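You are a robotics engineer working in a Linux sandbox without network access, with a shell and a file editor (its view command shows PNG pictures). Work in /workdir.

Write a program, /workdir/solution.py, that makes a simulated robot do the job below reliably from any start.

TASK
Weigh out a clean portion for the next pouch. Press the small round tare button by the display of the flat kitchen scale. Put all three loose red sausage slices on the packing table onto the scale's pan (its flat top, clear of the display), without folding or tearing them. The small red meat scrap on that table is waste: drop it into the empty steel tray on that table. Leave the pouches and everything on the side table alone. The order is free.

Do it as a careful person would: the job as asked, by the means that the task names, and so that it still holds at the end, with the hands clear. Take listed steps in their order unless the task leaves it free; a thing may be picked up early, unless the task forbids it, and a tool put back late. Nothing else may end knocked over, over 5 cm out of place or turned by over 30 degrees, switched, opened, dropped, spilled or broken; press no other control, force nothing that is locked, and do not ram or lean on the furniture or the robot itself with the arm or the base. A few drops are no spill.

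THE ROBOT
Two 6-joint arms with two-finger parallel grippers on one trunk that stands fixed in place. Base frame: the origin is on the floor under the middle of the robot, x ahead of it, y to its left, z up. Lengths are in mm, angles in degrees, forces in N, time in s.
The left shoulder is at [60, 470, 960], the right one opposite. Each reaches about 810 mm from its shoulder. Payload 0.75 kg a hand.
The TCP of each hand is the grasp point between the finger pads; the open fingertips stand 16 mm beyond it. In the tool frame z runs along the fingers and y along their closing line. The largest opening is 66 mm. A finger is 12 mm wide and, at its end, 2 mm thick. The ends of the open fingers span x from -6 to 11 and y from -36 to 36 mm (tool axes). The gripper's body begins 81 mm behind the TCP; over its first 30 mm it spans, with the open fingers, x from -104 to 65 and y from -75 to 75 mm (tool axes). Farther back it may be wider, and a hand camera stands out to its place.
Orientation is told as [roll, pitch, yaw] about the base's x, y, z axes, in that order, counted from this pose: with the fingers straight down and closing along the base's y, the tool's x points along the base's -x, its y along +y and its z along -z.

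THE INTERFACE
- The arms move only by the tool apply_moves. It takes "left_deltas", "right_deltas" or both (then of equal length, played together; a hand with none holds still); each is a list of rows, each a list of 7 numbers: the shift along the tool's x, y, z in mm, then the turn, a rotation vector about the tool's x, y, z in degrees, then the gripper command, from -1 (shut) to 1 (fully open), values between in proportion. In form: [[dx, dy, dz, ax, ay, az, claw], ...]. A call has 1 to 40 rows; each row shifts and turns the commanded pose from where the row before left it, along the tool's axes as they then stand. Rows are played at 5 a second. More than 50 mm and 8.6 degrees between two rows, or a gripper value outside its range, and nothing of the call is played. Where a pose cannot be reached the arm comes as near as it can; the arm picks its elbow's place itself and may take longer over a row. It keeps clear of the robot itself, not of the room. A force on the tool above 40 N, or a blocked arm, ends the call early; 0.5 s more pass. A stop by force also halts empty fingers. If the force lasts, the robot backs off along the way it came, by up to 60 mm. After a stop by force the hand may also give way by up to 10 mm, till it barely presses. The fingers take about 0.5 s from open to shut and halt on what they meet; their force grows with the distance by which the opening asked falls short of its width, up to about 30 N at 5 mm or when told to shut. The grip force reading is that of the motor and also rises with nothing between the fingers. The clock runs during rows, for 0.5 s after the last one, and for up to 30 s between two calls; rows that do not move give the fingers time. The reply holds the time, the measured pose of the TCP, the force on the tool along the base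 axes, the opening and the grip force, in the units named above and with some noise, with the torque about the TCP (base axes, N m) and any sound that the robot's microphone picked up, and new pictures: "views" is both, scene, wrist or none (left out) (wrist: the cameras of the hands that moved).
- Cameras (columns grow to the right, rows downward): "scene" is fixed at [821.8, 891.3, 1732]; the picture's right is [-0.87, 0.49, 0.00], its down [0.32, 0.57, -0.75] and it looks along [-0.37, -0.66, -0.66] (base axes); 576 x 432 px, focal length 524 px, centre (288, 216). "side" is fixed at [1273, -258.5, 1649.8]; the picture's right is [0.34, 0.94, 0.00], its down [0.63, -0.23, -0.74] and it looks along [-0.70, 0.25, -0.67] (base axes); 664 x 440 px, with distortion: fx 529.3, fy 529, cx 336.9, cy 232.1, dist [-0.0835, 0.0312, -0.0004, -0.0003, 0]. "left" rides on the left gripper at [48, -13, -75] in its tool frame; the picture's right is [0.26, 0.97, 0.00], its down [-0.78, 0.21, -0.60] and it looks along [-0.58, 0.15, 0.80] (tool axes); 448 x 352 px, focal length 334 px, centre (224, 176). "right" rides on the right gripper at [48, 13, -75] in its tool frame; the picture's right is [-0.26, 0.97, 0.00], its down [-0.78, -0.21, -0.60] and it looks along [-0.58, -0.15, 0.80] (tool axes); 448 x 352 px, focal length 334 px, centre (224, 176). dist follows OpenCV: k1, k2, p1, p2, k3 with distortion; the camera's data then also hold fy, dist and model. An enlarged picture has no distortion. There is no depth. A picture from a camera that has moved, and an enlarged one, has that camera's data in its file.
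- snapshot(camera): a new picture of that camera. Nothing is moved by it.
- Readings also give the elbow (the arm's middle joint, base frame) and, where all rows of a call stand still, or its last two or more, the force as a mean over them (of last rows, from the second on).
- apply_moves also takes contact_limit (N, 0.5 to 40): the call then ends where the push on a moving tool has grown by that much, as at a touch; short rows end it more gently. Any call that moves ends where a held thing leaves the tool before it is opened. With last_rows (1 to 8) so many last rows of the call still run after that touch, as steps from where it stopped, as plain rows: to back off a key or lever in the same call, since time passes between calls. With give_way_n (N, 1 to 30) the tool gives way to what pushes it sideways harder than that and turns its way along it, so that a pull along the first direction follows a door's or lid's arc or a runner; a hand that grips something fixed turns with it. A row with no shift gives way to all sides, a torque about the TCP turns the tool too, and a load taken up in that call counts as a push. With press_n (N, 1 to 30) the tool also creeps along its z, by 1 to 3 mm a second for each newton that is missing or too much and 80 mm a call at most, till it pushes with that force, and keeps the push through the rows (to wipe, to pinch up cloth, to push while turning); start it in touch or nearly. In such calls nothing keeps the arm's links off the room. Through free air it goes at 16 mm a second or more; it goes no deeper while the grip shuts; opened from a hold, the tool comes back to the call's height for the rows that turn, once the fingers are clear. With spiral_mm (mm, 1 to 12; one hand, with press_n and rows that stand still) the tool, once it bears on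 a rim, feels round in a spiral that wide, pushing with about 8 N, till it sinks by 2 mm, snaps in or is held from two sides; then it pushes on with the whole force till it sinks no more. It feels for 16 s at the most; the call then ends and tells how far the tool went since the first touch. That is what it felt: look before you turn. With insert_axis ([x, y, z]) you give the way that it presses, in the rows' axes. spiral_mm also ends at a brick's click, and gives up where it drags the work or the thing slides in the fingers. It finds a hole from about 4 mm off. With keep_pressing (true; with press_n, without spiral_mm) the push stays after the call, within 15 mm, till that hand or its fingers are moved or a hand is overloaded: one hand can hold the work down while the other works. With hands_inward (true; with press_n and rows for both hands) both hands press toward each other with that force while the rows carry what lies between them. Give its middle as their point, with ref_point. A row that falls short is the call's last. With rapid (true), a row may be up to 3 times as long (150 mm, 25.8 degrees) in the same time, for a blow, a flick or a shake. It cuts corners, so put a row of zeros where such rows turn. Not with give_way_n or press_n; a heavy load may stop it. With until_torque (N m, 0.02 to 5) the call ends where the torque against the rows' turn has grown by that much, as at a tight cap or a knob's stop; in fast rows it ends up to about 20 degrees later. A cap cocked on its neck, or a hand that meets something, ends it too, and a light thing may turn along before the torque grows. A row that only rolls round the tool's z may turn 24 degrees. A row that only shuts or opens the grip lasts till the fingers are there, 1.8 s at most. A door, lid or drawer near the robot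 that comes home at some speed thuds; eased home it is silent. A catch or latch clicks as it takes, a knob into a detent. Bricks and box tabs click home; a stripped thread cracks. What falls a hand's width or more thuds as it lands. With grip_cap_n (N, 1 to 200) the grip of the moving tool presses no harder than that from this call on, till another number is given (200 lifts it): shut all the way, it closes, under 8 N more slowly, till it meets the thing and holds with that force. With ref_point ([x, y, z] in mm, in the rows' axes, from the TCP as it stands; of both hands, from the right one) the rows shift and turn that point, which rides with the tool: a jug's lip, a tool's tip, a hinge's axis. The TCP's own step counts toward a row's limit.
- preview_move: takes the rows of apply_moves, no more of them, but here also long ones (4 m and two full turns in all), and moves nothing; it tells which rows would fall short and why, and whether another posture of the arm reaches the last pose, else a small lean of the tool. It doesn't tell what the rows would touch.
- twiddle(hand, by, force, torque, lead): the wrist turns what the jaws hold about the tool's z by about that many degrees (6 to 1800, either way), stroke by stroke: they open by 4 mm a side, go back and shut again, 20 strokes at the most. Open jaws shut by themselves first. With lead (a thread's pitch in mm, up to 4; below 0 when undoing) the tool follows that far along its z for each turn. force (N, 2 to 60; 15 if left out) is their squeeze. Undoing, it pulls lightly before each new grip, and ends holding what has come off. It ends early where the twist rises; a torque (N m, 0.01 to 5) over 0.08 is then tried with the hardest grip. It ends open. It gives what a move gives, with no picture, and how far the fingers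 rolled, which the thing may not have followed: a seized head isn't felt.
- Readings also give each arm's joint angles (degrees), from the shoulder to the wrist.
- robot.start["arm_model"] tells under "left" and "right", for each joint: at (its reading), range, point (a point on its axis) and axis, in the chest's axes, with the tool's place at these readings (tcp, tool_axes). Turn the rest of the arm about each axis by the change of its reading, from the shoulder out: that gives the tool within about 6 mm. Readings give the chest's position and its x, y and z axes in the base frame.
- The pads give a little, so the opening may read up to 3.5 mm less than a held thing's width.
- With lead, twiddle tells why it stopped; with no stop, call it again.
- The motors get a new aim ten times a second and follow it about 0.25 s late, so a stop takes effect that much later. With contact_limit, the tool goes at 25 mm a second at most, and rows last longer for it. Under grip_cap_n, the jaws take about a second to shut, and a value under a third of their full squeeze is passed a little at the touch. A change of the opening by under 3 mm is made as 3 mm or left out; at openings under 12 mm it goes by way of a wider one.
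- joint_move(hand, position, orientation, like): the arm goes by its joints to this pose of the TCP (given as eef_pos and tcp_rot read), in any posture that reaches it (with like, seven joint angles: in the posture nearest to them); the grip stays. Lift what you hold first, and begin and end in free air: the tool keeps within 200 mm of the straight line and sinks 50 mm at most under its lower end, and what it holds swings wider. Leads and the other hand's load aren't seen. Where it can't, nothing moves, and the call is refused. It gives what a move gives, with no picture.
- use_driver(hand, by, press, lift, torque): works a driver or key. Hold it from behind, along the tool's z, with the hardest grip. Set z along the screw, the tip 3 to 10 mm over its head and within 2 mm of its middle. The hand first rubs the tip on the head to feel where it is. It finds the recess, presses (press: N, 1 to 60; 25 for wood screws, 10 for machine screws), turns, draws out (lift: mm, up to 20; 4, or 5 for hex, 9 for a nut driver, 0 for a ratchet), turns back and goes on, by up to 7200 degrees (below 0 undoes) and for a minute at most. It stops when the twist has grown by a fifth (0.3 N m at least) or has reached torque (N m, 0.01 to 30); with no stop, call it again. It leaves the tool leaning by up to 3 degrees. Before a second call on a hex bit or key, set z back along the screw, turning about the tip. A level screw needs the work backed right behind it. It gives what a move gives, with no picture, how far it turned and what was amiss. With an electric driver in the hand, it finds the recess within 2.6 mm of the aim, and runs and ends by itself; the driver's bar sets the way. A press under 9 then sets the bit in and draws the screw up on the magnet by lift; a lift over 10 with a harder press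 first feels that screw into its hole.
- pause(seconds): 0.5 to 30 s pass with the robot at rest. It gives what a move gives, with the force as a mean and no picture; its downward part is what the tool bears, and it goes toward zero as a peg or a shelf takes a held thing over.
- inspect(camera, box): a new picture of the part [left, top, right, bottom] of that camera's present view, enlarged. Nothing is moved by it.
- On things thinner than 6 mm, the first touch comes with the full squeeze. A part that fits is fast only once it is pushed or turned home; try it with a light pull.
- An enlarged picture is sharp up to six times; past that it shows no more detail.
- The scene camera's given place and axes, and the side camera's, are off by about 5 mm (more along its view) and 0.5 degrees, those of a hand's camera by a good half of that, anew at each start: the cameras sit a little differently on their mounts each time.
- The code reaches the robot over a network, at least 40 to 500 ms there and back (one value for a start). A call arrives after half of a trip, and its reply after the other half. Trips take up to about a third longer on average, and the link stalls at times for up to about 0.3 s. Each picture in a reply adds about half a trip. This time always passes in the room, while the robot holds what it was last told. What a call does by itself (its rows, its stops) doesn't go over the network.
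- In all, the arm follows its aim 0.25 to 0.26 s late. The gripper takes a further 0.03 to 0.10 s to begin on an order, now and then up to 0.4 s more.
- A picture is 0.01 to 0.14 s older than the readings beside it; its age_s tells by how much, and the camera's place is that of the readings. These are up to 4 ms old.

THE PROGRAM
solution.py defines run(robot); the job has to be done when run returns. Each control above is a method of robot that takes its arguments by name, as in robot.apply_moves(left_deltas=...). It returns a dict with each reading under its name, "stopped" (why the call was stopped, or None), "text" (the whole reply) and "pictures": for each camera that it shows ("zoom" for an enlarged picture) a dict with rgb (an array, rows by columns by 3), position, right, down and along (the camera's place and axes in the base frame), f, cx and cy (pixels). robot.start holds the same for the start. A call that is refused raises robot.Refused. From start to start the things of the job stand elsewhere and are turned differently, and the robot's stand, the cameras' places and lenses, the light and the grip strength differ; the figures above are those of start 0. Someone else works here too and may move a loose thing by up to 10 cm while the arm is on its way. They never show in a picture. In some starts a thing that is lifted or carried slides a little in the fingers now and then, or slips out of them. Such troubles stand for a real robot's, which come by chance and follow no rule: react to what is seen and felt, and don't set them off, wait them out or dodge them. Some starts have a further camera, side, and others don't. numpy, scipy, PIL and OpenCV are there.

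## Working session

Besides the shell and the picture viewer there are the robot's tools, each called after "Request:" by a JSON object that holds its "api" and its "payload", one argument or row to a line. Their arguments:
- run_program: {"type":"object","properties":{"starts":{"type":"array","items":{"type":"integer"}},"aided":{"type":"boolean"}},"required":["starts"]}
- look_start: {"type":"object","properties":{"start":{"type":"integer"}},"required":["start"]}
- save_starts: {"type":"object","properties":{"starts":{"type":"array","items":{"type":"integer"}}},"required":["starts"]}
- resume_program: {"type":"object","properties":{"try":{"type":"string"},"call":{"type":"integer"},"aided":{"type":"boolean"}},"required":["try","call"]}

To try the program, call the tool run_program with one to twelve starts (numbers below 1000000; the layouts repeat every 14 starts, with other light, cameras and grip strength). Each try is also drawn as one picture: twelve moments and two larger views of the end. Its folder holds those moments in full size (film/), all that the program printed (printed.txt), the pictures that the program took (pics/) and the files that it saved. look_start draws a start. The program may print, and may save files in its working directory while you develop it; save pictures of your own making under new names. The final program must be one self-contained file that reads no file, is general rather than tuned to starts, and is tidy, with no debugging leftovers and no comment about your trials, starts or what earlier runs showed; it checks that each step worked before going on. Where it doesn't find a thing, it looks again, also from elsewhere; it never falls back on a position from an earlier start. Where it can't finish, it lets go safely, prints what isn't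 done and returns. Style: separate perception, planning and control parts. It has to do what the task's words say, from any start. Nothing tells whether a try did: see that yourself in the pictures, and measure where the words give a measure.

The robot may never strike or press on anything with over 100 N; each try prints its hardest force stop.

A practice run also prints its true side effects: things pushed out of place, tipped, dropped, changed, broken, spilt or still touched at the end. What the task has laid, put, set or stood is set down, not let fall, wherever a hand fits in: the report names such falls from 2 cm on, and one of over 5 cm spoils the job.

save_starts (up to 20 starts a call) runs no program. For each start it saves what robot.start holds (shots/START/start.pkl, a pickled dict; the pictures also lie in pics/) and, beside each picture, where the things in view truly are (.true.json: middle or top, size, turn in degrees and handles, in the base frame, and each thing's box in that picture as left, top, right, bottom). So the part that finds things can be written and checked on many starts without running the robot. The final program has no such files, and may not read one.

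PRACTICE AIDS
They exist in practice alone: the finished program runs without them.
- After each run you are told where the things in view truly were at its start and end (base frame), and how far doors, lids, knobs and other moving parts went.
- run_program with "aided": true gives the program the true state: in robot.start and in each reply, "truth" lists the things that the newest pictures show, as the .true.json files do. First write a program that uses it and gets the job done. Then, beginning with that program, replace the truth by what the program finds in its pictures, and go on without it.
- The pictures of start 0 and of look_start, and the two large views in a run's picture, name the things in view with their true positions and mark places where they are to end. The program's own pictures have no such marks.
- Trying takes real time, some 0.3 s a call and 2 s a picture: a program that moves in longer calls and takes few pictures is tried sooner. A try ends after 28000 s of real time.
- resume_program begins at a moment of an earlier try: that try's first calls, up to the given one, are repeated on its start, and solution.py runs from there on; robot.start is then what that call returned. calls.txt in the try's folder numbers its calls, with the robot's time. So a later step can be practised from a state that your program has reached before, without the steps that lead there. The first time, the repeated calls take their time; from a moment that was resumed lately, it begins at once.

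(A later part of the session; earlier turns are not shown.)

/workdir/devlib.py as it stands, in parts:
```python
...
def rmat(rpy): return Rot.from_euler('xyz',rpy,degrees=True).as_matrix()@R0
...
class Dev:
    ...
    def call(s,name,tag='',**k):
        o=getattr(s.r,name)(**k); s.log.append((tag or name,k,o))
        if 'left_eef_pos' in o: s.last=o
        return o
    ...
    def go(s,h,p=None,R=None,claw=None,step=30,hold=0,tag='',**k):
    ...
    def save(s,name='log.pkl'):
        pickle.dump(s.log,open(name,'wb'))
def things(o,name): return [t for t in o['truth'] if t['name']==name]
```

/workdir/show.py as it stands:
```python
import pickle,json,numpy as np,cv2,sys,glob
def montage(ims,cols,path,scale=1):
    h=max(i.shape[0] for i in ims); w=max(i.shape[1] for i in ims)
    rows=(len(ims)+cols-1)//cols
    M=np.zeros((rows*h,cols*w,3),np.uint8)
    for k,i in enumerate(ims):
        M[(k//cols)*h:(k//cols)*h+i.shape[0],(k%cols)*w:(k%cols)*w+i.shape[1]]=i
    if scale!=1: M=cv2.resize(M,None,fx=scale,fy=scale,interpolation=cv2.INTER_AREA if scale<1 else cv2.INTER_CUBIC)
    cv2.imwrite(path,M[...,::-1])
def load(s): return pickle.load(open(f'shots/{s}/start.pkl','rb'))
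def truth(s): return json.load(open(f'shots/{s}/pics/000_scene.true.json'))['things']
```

View /workdir/v/a.png

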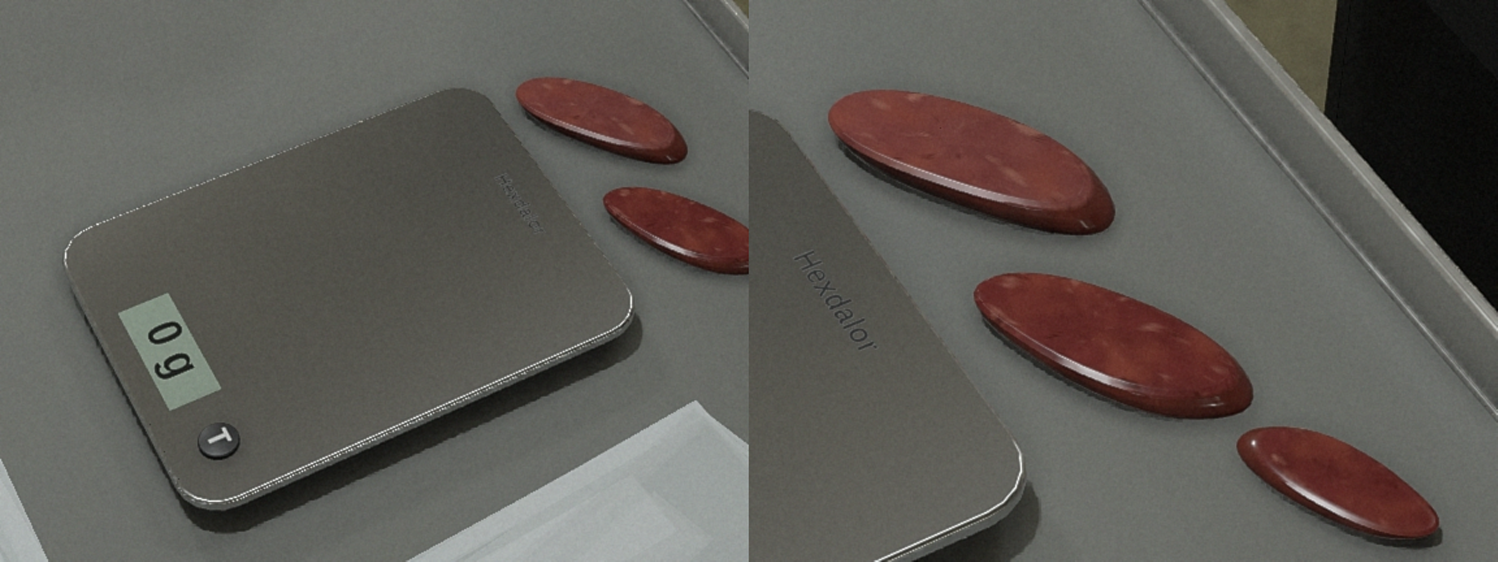

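View /workdir/v/b.png

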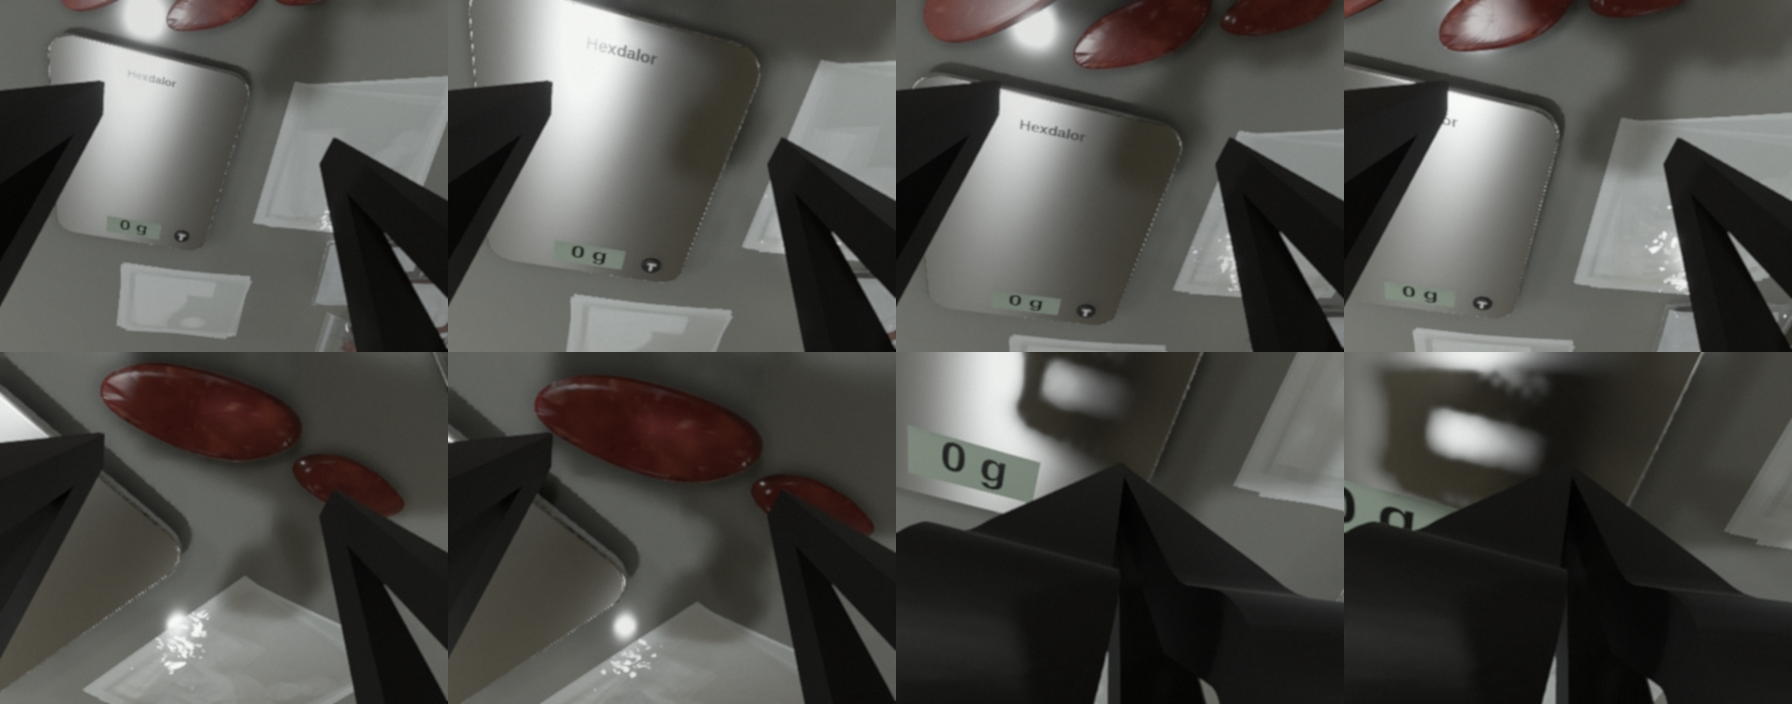

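```bash
cd /workdir; cat >> devlib.py <<'E'
def proj(p,P):
    P=np.asarray(P,float)-p['position']
    z=P@p['along']; x=P@p['right']/z; y=P@p['down']/z
    if 'dist' in p:
        k1,k2,p1,p2,k3=p['dist']; r2=x*x+y*y; g=1+k1*r2+k2*r2**2+k3*r2**3
        x,y=x*g+2*p1*x*y+p2*(r2+2*x*x),y*g+p1*(r2+2*y*y)+2*p2*x*y
    return np.stack([p['cx']+p['f']*x,p['cy']+p.get('fy',p['f'])*y],-1)
def zoom(d,cam,c,r,tag=''):
    p=d.r.start['pictures'][cam]
    uv=proj(p,np.array(c)+np.array([[r,r,0],[r,-r,0],[-r,r,0],[-r,-r,0]]))
    h,w=p['rgb'].shape[:2]
    box=[int(max(0,uv[:,0].min())),int(max(0,uv[:,1].min())),int(min(w,uv[:,0].max())),int(min(h,uv[:,1].max()))]
    return d.call('inspect',tag or 'zoom_'+cam,camera=cam,box=box)
def lean(p,hand,deg,yaw):
    sh=np.array([60,470 if hand=='left' else -470]); a=np.arctan2(p[1]-sh[1],p[0]-sh[0])
    ax=np.array([np.sin(a),-np.cos(a),0])
    return Rot.from_rotvec(ax*np.radians(deg)).as_matrix()@rmat([0,0,yaw])
E
cat > exp2.py <<'E'
def run(robot):
    d=Dev(robot)
    c=np.array(things(robot.start,'kitchen scale pan')[0]['top']); c0=c-[527,230,868]
    for cam in ('scene','side'): zoom(d,cam,c+[18,0,0],115)
    seq=[([380,270,1060],0,0),([420,250,1000],0,0),([420,200,1000],0,0),([380,200,1000],0,0),([380,200,970],0,0),([380,200,1010],0,0),
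         ([420,340,1020],0,-50),([420,340,980],0,-50),([480,380,1000],0,-80),([420,150,1020],0,35),([420,150,980],0,35),
         ([500,260,980],0,-10),([500,260,950],0,-10),([580,280,1000],25,-20),([600,280,950],25,-20),([600,280,990],25,-20),([400,250,1050],-15,0),([330,250,1020],10,0)]
    for p,l,y in seq:
        p=np.array(p)+c0
        d.go('left',p,lean(p,'left',l,y),views='wrist',hold=1,tag='look')
    d.save()
E
cat devlib.py exp2.py > solution.py
```

```text
(no output)
```

Request:
{"api": "run_program", "payload": {
  "starts": [0,1,3,4],
  "aided": true
}}

```text
start 0: the program ran to its end; ended at 36 s after 20 calls; force stops 0; side effects: none; picture: runs/004_start0/film.png
truly, at the start (base frame, mm): kitchen scale tare button middle [631.0, 285.0, 869.0], slid to -0.0 (shut 0.0, open 2.0); loose sausage slice middle [388.0, 190.0, 855.0]; kitchen scale pan top [527.0, 230.0, 868.0], turned 90.0 degrees; loose sausage slice middle [389.0, 270.0, 854.0]; loose sausage slice middle [360.0, 340.0, 853.0]; sausage scrap middle [492.0, -213.0, 852.0], turned -76.0 degrees; steel tray middle [586.0, -343.0, 870.0], turned 6.0 degrees; slice of the part-filled pouch middle [400.0, -111.0, 861.0]; slice of the part-filled pouch middle [407.0, -104.0, 854.0]; part-filled pouch middle [418.0, -68.0, 861.0]; slice of the part-filled pouch middle [426.0, -96.0, 862.0]; slice of the part-filled pouch middle [428.0, -78.0, 854.0]; slice of the part-filled pouch middle [445.0, -75.0, 862.0]; slice of the part-filled pouch middle [451.0, -55.0, 854.0]; slice of the part-filled pouch middle [462.0, -51.0, 861.0]; sealed sausage pack middle [595.0, 795.0, 894.0], turned 4.0 degrees
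truly, at the end (base frame, mm): kitchen scale tare button middle [631.0, 285.0, 869.0], slid to -0.0 (shut 0.0, open 2.0); loose sausage slice middle [388.0, 190.0, 855.0]; kitchen scale pan top [527.0, 230.0, 868.0], turned 90.0 degrees; loose sausage slice middle [389.0, 270.0, 854.0]; loose sausage slice middle [360.0, 340.0, 853.0]; sausage scrap middle [492.0, -213.0, 852.0], turned -76.0 degrees; steel tray middle [586.0, -343.0, 870.0], turned 6.0 degrees; kitchen scale middle [545.0, 230.0, 859.0], turned 90.0 degrees; slice of the part-filled pouch middle [400.0, -111.0, 861.0]; slice of the part-filled pouch middle [407.0, -104.0, 854.0]; part-filled pouch middle [418.0, -68.0, 861.0]; slice of the part-filled pouch middle [426.0, -96.0, 862.0]; slice of the part-filled pouch middle [428.0, -78.0, 854.0]; slice of the part-filled pouch middle [445.0, -75.0, 862.0]; lower pouch of the fan middle [511.0, 435.0, 852.0]; lower pouch of the fan middle [512.0, 434.0, 851.0]
truly, parts that move: kitchen scale tare button slides from 0 (shut) to 2 (open) mm: -0 at the start, -0 to -0 on the way, -0 at the end
 1.2, 0.0] F=[15.8, -11.5, 3.7] T=[0.26, 0.36, -0.04] w=66.1 g=0.0 stop=None {}
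look       t=10.5 cmd=[380. 200. 970.] [0. 0. 0.] pos=[380.2, 201.2, 962.2] rot=[1.6, 0.4, 0.0] F=[8.6, -6.5, 5.4] T=[0.24, 0.33, -0.02] w=66.1 g=0.1 stop=None {}
look       t=12.0 cmd=[ 380.  200. 1010.] [0. 0. 0.] pos=[378.3, 202.5, 990.1] rot=[2.6, 1.5, 0.1] F=[-1.1, 1.2, -8.7] T=[-0.32, -0.34, 0.0] w=66.1 g=0.1 stop=None {}
look       t=14.5 cmd=[ 420.  340. 1020.] [  0.   0. -50.] pos=[420.7, 338.1, 1009.9] rot=[0.1, 1.8, -49.9] F=[15.8, -6.3, 3.2] T=[0.14, -0.02, 0.05] w=66.1 g=0.0 stop=None {}
look       t=15.9 cmd=[420. 340. 980.] [  0.   0. -50.] pos=[419.7, 340.5, 979.4] rot=[0.7, 0.7, -49.9] F=[5.6, -2.8, 5.1] T=[0.21, 0.42, 0.03] w=66.1 g=0.1 stop=None {}
look       t=17.8 cmd=[ 480.  380. 1000.] [  0.   0. -80.] pos=[477.9, 380.9, 998.5] rot=[0.1, 1.0, -79.9] F=[-16.1, 2.3, -6.4] T=[0.0, -0.35, 0.0] w=66.1 g=0.1 stop=None {}
look       t=21.9 cmd=[ 420.  150. 1020.] [ 0.  0. 35.] pos=[419.3, 151.4, 1012.7] rot=[1.1, -0.8, 35.1] F=[-16.9, 15.4, -7.7] T=[-0.34, -0.29, -0.04] w=66.1 g=0.1 stop=None {}
look       t=23.3 cmd=[420. 150. 980.] [ 0.  0. 35.] pos=[419.3, 151.1, 977.0] rot=[0.8, -0.9, 35.0] F=[4.0, -4.2, 7.4] T=[0.22, 0.37, -0.03] w=66.1 g=0.0 stop=None {}
look       t=25.6 cmd=[500. 260. 980.] [  0.   0. -10.] pos=[497.0, 260.7, 974.6] rot=[1.0, 0.3, -9.9] F=[-19.2, 8.3, -6.3] T=[-0.19, -0.35, -0.01] w=66.1 g=0.0 stop=None {}
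look       t=26.8 cmd=[500. 260. 950.] [  0.   0. -10.] pos=[498.8, 261.2, 950.5] rot=[0.9, -0.1, -9.9] F=[3.1, -1.2, 6.9] T=[0.14, 0.4, 0.02] w=66.1 g=0.1 stop=None {}
look       t=28.7 cmd=[ 580.  280. 1000.] [ -0. -25. -20.] pos=[579.7, 279.4, 979.7] rot=[1.3, -22.4, -20.3] F=[14.0, -5.4, 0.0] T=[0.16, 0.26, -0.01] w=66.1 g=0.1 stop=None {}
look       t=30.2 cmd=[600. 280. 950.] [  0.3 -25.  -20.1] pos=[599.8, 279.9, 950.0] rot=[1.2, -24.5, -20.3] F=[-2.0, -0.2, 4.6] T=[0.2, 0.39, 0.04] w=66.1 g=0.2 stop=None {}
look       t=31.6 cmd=[600. 280. 990.] [  0.3 -25.  -20.1] pos=[599.7, 280.5, 973.8] rot=[1.2, -23.3, -20.3] F=[-11.8, 3.7, -8.0] T=[-0.19, -0.36, 0.02] w=66.1 g=0.1 stop=None {}
look       t=34.3 cmd=[ 400.  250. 1050.] [ 8.3 12.6  0.9] pos=[402.6, 250.1, 1031.3] rot=[10.9, 13.9, 1.6] F=[0.8, -0.3, -8.5] T=[-0.17, -0.4, -0.06] w=66.1 g=0.0 stop=None {}
look       t=36.2 cmd=[ 330.  250. 1020.] [-6.4 -7.7  0.4] pos=[332.3, 249.0, 1010.0] rot=[-4.3, -6.9, 0.3] F=[12.5, -9.5, 5.1] T=[0.33, 0.26, 0.0] w=66.1 g=0.1 stop=None {}

start 1: the program ran to its end; ended at 34 s after 20 calls; force stops 0; side effects: none; picture: runs/004_start1/film.png
truly, at the start (base frame, mm): kitchen scale tare button middle [631.0, 335.0, 869.0], slid to -0.0 (shut 0.0, open 2.0); loose sausage slice middle [388.0, 240.0, 855.0]; kitchen scale pan top [527.0, 280.0, 868.0], turned 90.0 degrees; loose sausage slice middle [389.0, 320.0, 854.0]; loose sausage slice middle [360.0, 390.0, 853.0]; sausage scrap middle [322.0, -227.0, 852.0], turned -79.0 degrees; steel tray middle [491.0, -261.0, 870.0], turned 180.0 degrees; slice of the part-filled pouch middle [400.0, -61.0, 861.0]; slice of the part-filled pouch middle [407.0, -54.0, 854.0]; slice of the part-filled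 pouch middle [426.0, -46.0, 862.0]; part-filled pouch middle [418.0, -18.0, 861.0]; slice of the part-filled pouch middle [428.0, -28.0, 854.0]; slice of the part-filled pouch middle [445.0, -25.0, 862.0]; slice of the part-filled pouch middle [462.0, -1.0, 861.0]; sealed sausage pack middle [598.0, 758.0, 865.0], turned -173.0 degrees; sealed sausage pack middle [595.0, 845.0, 894.0], turned 4.0 degrees
truly, at the end (base frame, mm): kitchen scale tare button middle [631.0, 335.0, 869.0], slid to -0.0 (shut 0.0, open 2.0); loose sausage slice middle [388.0, 240.0, 855.0]; kitchen scale pan top [527.0, 280.0, 868.0], turned 90.0 degrees; loose sausage slice middle [389.0, 320.0, 854.0]; loose sausage slice middle [360.0, 390.0, 853.0]; sausage scrap middle [322.0, -227.0, 852.0], turned -79.0 degrees; steel tray middle [491.0, -261.0, 870.0], turned 180.0 degrees; kitchen scale middle [545.0, 280.0, 859.0], turned 90.0 degrees; slice of the part-filled pouch middle [400.0, -61.0, 861.0]; slice of the part-filled pouch middle [407.0, -54.0, 854.0]; slice of the part-filled pouch middle [426.0, -46.0, 862.0]; part-filled pouch middle [418.0, -18.0, 861.0]; lower pouch of the fan middle [511.0, 485.0, 852.0]; lower pouch of the fan middle [512.0, 484.0, 851.0]; slice of the part-filled pouch middle [428.0, -28.0, 854.0]; top pouch of the fan middle [494.0, 502.0, 852.0]
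truly, parts that move: kitchen scale tare button slides from 0 (shut) to 2 (open) mm: -0 at the start, -0 to -0 on the way, -0 at the end
[15.1, -9.5, 3.4] T=[0.14, 0.39, -0.01] w=65.9 g=0.0 stop=None {}
look       t=9.4 cmd=[380. 250. 970.] [0. 0. 0.] pos=[382.2, 251.0, 968.0] rot=[1.4, -0.1, -0.1] F=[6.3, -4.0, 5.3] T=[0.17, 0.35, -0.02] w=65.9 g=0.1 stop=None {}
look       t=10.8 cmd=[ 380.  250. 1010.] [0. 0. 0.] pos=[380.6, 251.5, 993.3] rot=[2.3, 1.2, -0.1] F=[0.3, 0.0, -9.5] T=[-0.29, -0.27, -0.02] w=65.9 g=0.1 stop=None {}
look       t=13.1 cmd=[ 420.  390. 1020.] [  0.   0. -50.] pos=[418.0, 389.8, 1007.2] rot=[-0.1, 2.0, -50.2] F=[0.5, -1.7, -7.1] T=[-0.17, -0.26, 0.04] w=65.9 g=0.1 stop=None {}
look       t=14.5 cmd=[420. 390. 980.] [  0.   0. -50.] pos=[420.4, 390.1, 981.7] rot=[1.1, 0.4, -50.2] F=[2.4, -0.9, 6.1] T=[-0.01, 0.37, 0.07] w=65.9 g=0.0 stop=None {}
look       t=16.2 cmd=[ 480.  430. 1000.] [  0.   0. -80.] pos=[477.3, 429.5, 997.6] rot=[0.2, 1.1, -79.9] F=[-17.1, 1.2, -5.8] T=[-0.16, -0.35, 0.05] w=65.9 g=0.0 stop=None {}
look       t=20.1 cmd=[ 420.  200. 1020.] [ 0.  0. 35.] pos=[419.3, 201.8, 1014.4] rot=[1.1, -1.0, 34.9] F=[-14.2, 12.2, -7.9] T=[-0.14, -0.33, -0.06] w=65.9 g=0.0 stop=None {}
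look       t=21.5 cmd=[420. 200. 980.] [ 0.  0. 35.] pos=[421.1, 201.0, 980.3] rot=[0.7, -1.1, 34.9] F=[2.6, -0.9, 6.2] T=[0.28, 0.25, -0.01] w=65.9 g=0.1 stop=None {}
look       t=23.6 cmd=[500. 310. 980.] [  0.   0. -10.] pos=[498.2, 311.1, 978.6] rot=[1.2, 0.2, -9.7] F=[-18.5, 6.3, -5.6] T=[-0.26, -0.31, 0.06] w=65.9 g=0.1 stop=None {}
look       t=24.8 cmd=[500. 310. 950.] [  0.   0. -10.] pos=[499.8, 310.9, 952.5] rot=[1.2, -0.2, -9.8] F=[3.0, -1.6, 7.0] T=[0.04, 0.38, 0.01] w=65.9 g=0.1 stop=None {}
look       t=26.5 cmd=[ 580.  330. 1000.] [  2.3 -24.9 -20.5] pos=[578.4, 329.0, 978.1] rot=[3.2, -22.0, -20.9] F=[7.7, -3.1, -3.2] T=[0.23, 0.38, 0.04] w=65.9 g=0.1 stop=None {}
look       t=27.8 cmd=[600. 330. 950.] [  2.5 -24.9 -20.6] pos=[599.8, 329.9, 951.7] rot=[3.5, -24.7, -21.0] F=[3.1, -1.5, 6.0] T=[0.05, 0.39, -0.01] w=65.9 g=0.0 stop=None {}
look       t=29.2 cmd=[600. 330. 990.] [  2.5 -24.9 -20.6] pos=[598.3, 330.3, 971.3] rot=[3.5, -22.9, -21.1] F=[-6.4, 1.5, -6.9] T=[-0.15, -0.33, -0.01] w=65.9 g=0.0 stop=None {}
look       t=31.7 cmd=[ 400.  300. 1050.] [ 6.8 13.4  0.8] pos=[403.7, 298.5, 1036.8] rot=[8.7, 14.1, 1.1] F=[16.6, -7.7, 3.3] T=[-0.09, -0.41, -0.04] w=65.9 g=0.0 stop=None {}
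look       t=33.5 cmd=[ 330.  300. 1020.] [-5.4 -8.5  0.4] pos=[331.5, 299.8, 1011.8] rot=[-3.6, -8.0, 0.2] F=[12.1, -6.5, 4.7] T=[0.12, 0.35, -0.01] w=65.9 g=0.0 stop=None {}

start 3: the program ran to its end; ended at 32 s after 20 calls; force stops 0; side effects: none; picture: runs/004_start3/film.png
truly, at the start (base frame, mm): kitchen scale tare button middle [631.0, 285.0, 869.0], slid to -0.0 (shut 0.0, open 2.0); loose sausage slice middle [388.0, 190.0, 855.0]; kitchen scale pan top [527.0, 230.0, 868.0], turned 90.0 degrees; loose sausage slice middle [389.0, 270.0, 854.0]; loose sausage slice middle [360.0, 340.0, 853.0]; sausage scrap middle [468.0, -301.0, 852.0], turned -178.0 degrees; steel tray middle [628.0, -223.0, 870.0], turned 94.0 degrees; slice of the part-filled pouch middle [400.0, -111.0, 861.0]; slice of the part-filled pouch middle [407.0, -104.0, 854.0]; slice of the part-filled pouch middle [426.0, -96.0, 862.0]; part-filled pouch middle [418.0, -68.0, 861.0]; slice of the part-filled pouch middle [428.0, -78.0, 854.0]; slice of the part-filled pouch middle [445.0, -75.0, 862.0]; slice of the part-filled pouch middle [451.0, -54.0, 854.0]; slice of the part-filled pouch middle [462.0, -51.0, 861.0]; sealed sausage pack middle [595.0, 795.0, 894.0], turned 4.0 degrees
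truly, at the end (base frame, mm): kitchen scale tare button middle [631.0, 285.0, 869.0], slid to -0.0 (shut 0.0, open 2.0); loose sausage slice middle [388.0, 190.0, 855.0]; kitchen scale pan top [527.0, 230.0, 868.0], turned 90.0 degrees; loose sausage slice middle [389.0, 270.0, 854.0]; loose sausage slice middle [360.0, 340.0, 853.0]; sausage scrap middle [468.0, -301.0, 852.0], turned -178.0 degrees; steel tray middle [628.0, -223.0, 870.0], turned 94.0 degrees; slice of the part-filled pouch middle [400.0, -111.0, 861.0]; slice of the part-filled pouch middle [407.0, -104.0, 854.0]; slice of the part-filled pouch middle [426.0, -96.0, 862.0]; part-filled pouch middle [418.0, -68.0, 861.0]; kitchen scale middle [545.0, 230.0, 859.0], turned 90.0 degrees; slice of the part-filled pouch middle [428.0, -78.0, 854.0]; slice of the part-filled pouch middle [445.0, -75.0, 862.0]; slice of the part-filled pouch middle [451.0, -54.0, 854.0]; slice of the part-filled pouch middle [462.0, -51.0, 861.0]
truly, parts that move: kitchen scale tare button slides from 0 (shut) to 2 (open) mm: -0 at the start, -0 to -0 on the way, -0 at the end
0.1] F=[14.9, -11.7, 2.1] T=[0.25, 0.35, -0.02] w=66.0 g=0.1 stop=None {}
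look       t=9.1 cmd=[380. 200. 970.] [0. 0. 0.] pos=[381.9, 200.8, 963.4] rot=[1.6, 0.2, 0.0] F=[7.6, -5.4, 3.9] T=[0.25, 0.33, -0.02] w=66.0 g=0.0 stop=None {}
look       t=10.4 cmd=[ 380.  200. 1010.] [0. 0. 0.] pos=[381.0, 201.4, 990.9] rot=[2.5, 1.3, 0.1] F=[1.7, -0.3, -8.5] T=[-0.28, -0.29, -0.04] w=66.0 g=0.1 stop=None {}
look       t=12.6 cmd=[ 420.  340. 1020.] [  0.   0. -50.] pos=[423.0, 337.6, 1010.4] rot=[0.2, 1.7, -50.0] F=[13.7, -5.4, -0.7] T=[-0.08, -0.31, 0.04] w=66.0 g=0.0 stop=None {}
look       t=13.8 cmd=[420. 340. 980.] [  0.   0. -50.] pos=[420.8, 339.7, 979.2] rot=[0.7, 0.9, -50.0] F=[5.1, -3.0, 4.6] T=[0.17, 0.36, 0.02] w=66.0 g=0.2 stop=None {}
look       t=15.5 cmd=[ 480.  380. 1000.] [  0.   0. -80.] pos=[478.1, 379.3, 1000.1] rot=[0.5, 0.8, -79.9] F=[-14.6, 3.8, -5.5] T=[-0.13, -0.44, 0.06] w=66.0 g=0.0 stop=None {}
look       t=19.3 cmd=[ 420.  150. 1020.] [ 0.  0. 35.] pos=[421.1, 152.1, 1014.7] rot=[0.9, -0.9, 35.0] F=[-14.6, 13.9, -6.8] T=[-0.35, -0.25, -0.01] w=66.0 g=0.0 stop=None {}
look       t=20.5 cmd=[420. 150. 980.] [ 0.  0. 35.] pos=[421.9, 150.8, 979.1] rot=[0.6, -0.9, 34.9] F=[2.6, -1.6, 5.7] T=[0.21, 0.33, 0.0] w=66.0 g=0.0 stop=None {}
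look       t=22.5 cmd=[500. 260. 980.] [  0.   0. -10.] pos=[498.4, 260.0, 977.0] rot=[1.1, 0.0, -10.0] F=[-18.2, 8.0, -4.9] T=[-0.15, -0.38, -0.04] w=66.0 g=0.1 stop=None {}
look       t=23.6 cmd=[500. 260. 950.] [  0.   0. -10.] pos=[500.2, 260.0, 951.1] rot=[1.0, -0.3, -10.1] F=[1.9, -1.3, 5.9] T=[0.24, 0.36, 0.01] w=66.0 g=0.0 stop=None {}
look       t=25.2 cmd=[ 580.  280. 1000.] [ -0. -25. -20.] pos=[580.6, 279.9, 978.8] rot=[1.1, -22.8, -20.4] F=[20.0, -8.4, 2.5] T=[0.19, 0.35, 0.05] w=66.0 g=0.1 stop=None {}
look       t=26.4 cmd=[600. 280. 950.] [  0.3 -25.  -20.1] pos=[599.3, 279.8, 952.2] rot=[1.2, -25.0, -20.5] F=[2.7, -2.2, 6.3] T=[0.1, 0.42, 0.03] w=66.0 g=0.0 stop=None {}
look       t=27.6 cmd=[600. 280. 990.] [  0.3 -25.  -20.1] pos=[598.8, 280.2, 974.5] rot=[1.3, -23.5, -20.6] F=[-7.8, 2.8, -5.8] T=[-0.03, -0.37, 0.03] w=66.0 g=0.1 stop=None {}
look       t=30.1 cmd=[ 400.  250. 1050.] [ 8.3 12.6  0.9] pos=[404.3, 249.1, 1032.5] rot=[10.4, 13.6, 1.5] F=[7.7, -3.7, -3.4] T=[-0.15, -0.35, -0.01] w=66.0 g=0.1 stop=None {}
look       t=31.7 cmd=[ 330.  250. 1020.] [-6.4 -7.7  0.4] pos=[332.9, 249.7, 1010.0] rot=[-4.4, -7.1, 0.1] F=[11.3, -9.0, 3.0] T=[0.19, 0.36, 0.0] w=66.0 g=0.1 stop=None {}

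start 4: the program ran to its end; ended at 36 s after 20 calls; force stops 0; side effects: none; picture: runs/004_start4/film.png
truly, at the start (base frame, mm): kitchen scale tare button middle [631.0, 335.0, 869.0], slid to -0.0 (shut 0.0, open 2.0); loose sausage slice middle [388.0, 240.0, 855.0]; kitchen scale pan top [527.0, 280.0, 868.0], turned 90.0 degrees; loose sausage slice middle [389.0, 320.0, 854.0]; loose sausage slice middle [360.0, 390.0, 853.0]; sausage scrap middle [374.0, -228.0, 852.0], turned -38.0 degrees; steel tray middle [578.0, -247.0, 870.0], turned 10.0 degrees; slice of the part-filled pouch middle [400.0, -61.0, 861.0]; slice of the part-filled pouch middle [407.0, -54.0, 854.0]; slice of the part-filled pouch middle [426.0, -46.0, 862.0]; part-filled pouch middle [418.0, -18.0, 861.0]; slice of the part-filled pouch middle [428.0, -28.0, 854.0]; slice of the part-filled pouch middle [445.0, -25.0, 862.0]; slice of the part-filled pouch middle [462.0, -1.0, 861.0]; top pouch of the fan middle [494.0, 502.0, 852.0]; lower pouch of the fan middle [497.0, 499.0, 850.0]
truly, at the end (base frame, mm): kitchen scale tare button middle [631.0, 335.0, 869.0], slid to -0.0 (shut 0.0, open 2.0); loose sausage slice middle [388.0, 240.0, 855.0]; kitchen scale pan top [527.0, 280.0, 868.0], turned 90.0 degrees; loose sausage slice middle [389.0, 320.0, 854.0]; loose sausage slice middle [360.0, 390.0, 853.0]; sausage scrap middle [374.0, -228.0, 852.0], turned -38.0 degrees; steel tray middle [578.0, -247.0, 870.0], turned 10.0 degrees; slice of the part-filled pouch middle [400.0, -61.0, 861.0]; slice of the part-filled pouch middle [407.0, -54.0, 854.0]; kitchen scale middle [545.0, 280.0, 859.0], turned 90.0 degrees; slice of the part-filled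 pouch middle [426.0, -46.0, 862.0]; part-filled pouch middle [418.0, -18.0, 861.0]; slice of the part-filled pouch middle [428.0, -28.0, 854.0]; slice of the part-filled pouch middle [445.0, -25.0, 862.0]; slice of the part-filled pouch middle [462.0, -1.0, 861.0]; lower pouch of the fan middle [511.0, 485.0, 852.0]
truly, parts that move: kitchen scale tare button slides from 0 (shut) to 2 (open) mm: -0 at the start, -0 to -0 on the way, -0 at the end
.1] F=[14.6, -8.3, 3.0] T=[0.19, 0.34, -0.02] w=66.0 g=0.0 stop=None {}
look       t=10.1 cmd=[380. 250. 970.] [0. 0. 0.] pos=[379.6, 251.4, 965.0] rot=[1.1, 0.4, -0.2] F=[6.8, -5.3, 5.6] T=[0.18, 0.39, 0.02] w=66.0 g=0.1 stop=None {}
look       t=11.6 cmd=[ 380.  250. 1010.] [0. 0. 0.] pos=[378.4, 252.4, 993.5] rot=[1.9, 1.6, -0.1] F=[-0.8, 1.4, -8.7] T=[-0.28, -0.3, -0.01] w=66.0 g=0.0 stop=None {}
look       t=14.0 cmd=[ 420.  390. 1020.] [  0.   0. -50.] pos=[420.0, 389.2, 1008.1] rot=[-0.3, 1.7, -50.0] F=[4.5, -1.7, -5.0] T=[-0.07, -0.29, 0.03] w=66.0 g=0.2 stop=None {}
look       t=15.5 cmd=[420. 390. 980.] [  0.   0. -50.] pos=[419.7, 389.6, 981.2] rot=[0.6, 0.5, -50.1] F=[3.5, -0.3, 5.2] T=[0.06, 0.41, 0.0] w=66.0 g=0.1 stop=None {}
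look       t=17.4 cmd=[ 480.  430. 1000.] [  0.   0. -80.] pos=[475.6, 430.1, 995.6] rot=[-0.3, 0.8, -80.1] F=[-16.8, 0.5, -5.4] T=[-0.09, -0.4, 0.04] w=66.0 g=0.1 stop=None {}
look       t=21.4 cmd=[ 420.  200. 1020.] [ 0.  0. 35.] pos=[419.0, 203.3, 1014.6] rot=[1.0, -0.4, 34.7] F=[-15.1, 12.0, -7.3] T=[-0.18, -0.33, -0.01] w=66.0 g=0.0 stop=None {}
look       t=22.9 cmd=[420. 200. 980.] [ 0.  0. 35.] pos=[421.0, 201.4, 980.1] rot=[0.7, -0.5, 34.6] F=[2.8, -1.9, 6.0] T=[0.29, 0.33, -0.06] w=66.0 g=0.1 stop=None {}
look       t=25.2 cmd=[500. 310. 980.] [  0.   0. -10.] pos=[499.1, 309.5, 975.3] rot=[0.8, 0.4, -10.0] F=[-18.9, 6.5, -6.0] T=[-0.08, -0.45, -0.01] w=66.0 g=0.0 stop=None {}
look       t=26.5 cmd=[500. 310. 950.] [  0.   0. -10.] pos=[501.0, 309.0, 951.7] rot=[0.7, 0.0, -10.0] F=[2.9, -2.5, 5.8] T=[0.2, 0.35, 0.0] w=66.0 g=0.1 stop=None {}
look       t=28.3 cmd=[ 580.  330. 1000.] [  2.3 -24.9 -20.5] pos=[581.2, 328.8, 980.2] rot=[2.9, -22.4, -20.5] F=[18.6, -4.7, 1.4] T=[0.11, 0.38, 0.04] w=66.0 g=0.0 stop=None {}
look       t=29.8 cmd=[600. 330. 950.] [  2.5 -24.9 -20.6] pos=[599.7, 329.9, 951.3] rot=[3.2, -24.6, -20.7] F=[3.6, -1.4, 6.5] T=[0.19, 0.41, 0.02] w=66.0 g=0.1 stop=None {}
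look       t=31.3 cmd=[600. 330. 990.] [  2.5 -24.9 -20.6] pos=[597.6, 330.5, 968.8] rot=[3.0, -22.5, -20.6] F=[-5.7, 1.1, -8.2] T=[-0.05, -0.36, 0.0] w=66.0 g=0.1 stop=None {}
look       t=34.1 cmd=[ 400.  300. 1050.] [ 6.8 13.4  0.8] pos=[404.4, 297.9, 1036.2] rot=[8.1, 14.2, 1.0] F=[17.7, -8.6, 2.8] T=[-0.09, -0.38, -0.06] w=66.0 g=0.0 stop=None {}
look       t=36.0 cmd=[ 330.  300. 1020.] [-5.4 -8.5  0.4] pos=[331.7, 299.5, 1012.9] rot=[-4.1, -7.3, 0.0] F=[11.5, -6.5, 4.6] T=[0.17, 0.37, -0.02] w=66.0 g=0.0 stop=None {}
```

```bash
cd /workdir; cat >> show.py <<'E'
from devlib import *
def ortho(p,c,half,z,res):
    g=np.arange(-half,half,res)+res/2
    X,Y=np.meshgrid(c[0]+g,c[1]-g)
    uv=proj(p,np.stack([X,Y,np.full_like(X,z)],-1)).astype(np.float32)-0.5
    return cv2.remap(p['rgb'],uv[...,0],uv[...,1],cv2.INTER_CUBIC)
def log(r): return pickle.load(open(f'runs/{r}/log.pkl','rb'))
E
python3 -c "
from show import *
ims=[]
for s in (1,3,4):
    L=log(f'004_start{s}')
    c=np.array(things(L[0][2],'kitchen scale pan')[0]['top'])+[18,0,0]
    for t,k,o in L[1:3]:
        im=ortho(o['pictures']['zoom'],c,125,868,0.45)
        for v in range(-120,121,20):
            q=int((v+125)/.45); cv2.line(im,(q,0),(q,8),(255,255,0)); cv2.line(im,(0,q),(8,q),(255,255,0))
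        ims.append(im)
montage(ims,3,'v/a.png')
"
```

```text
(no output)
```

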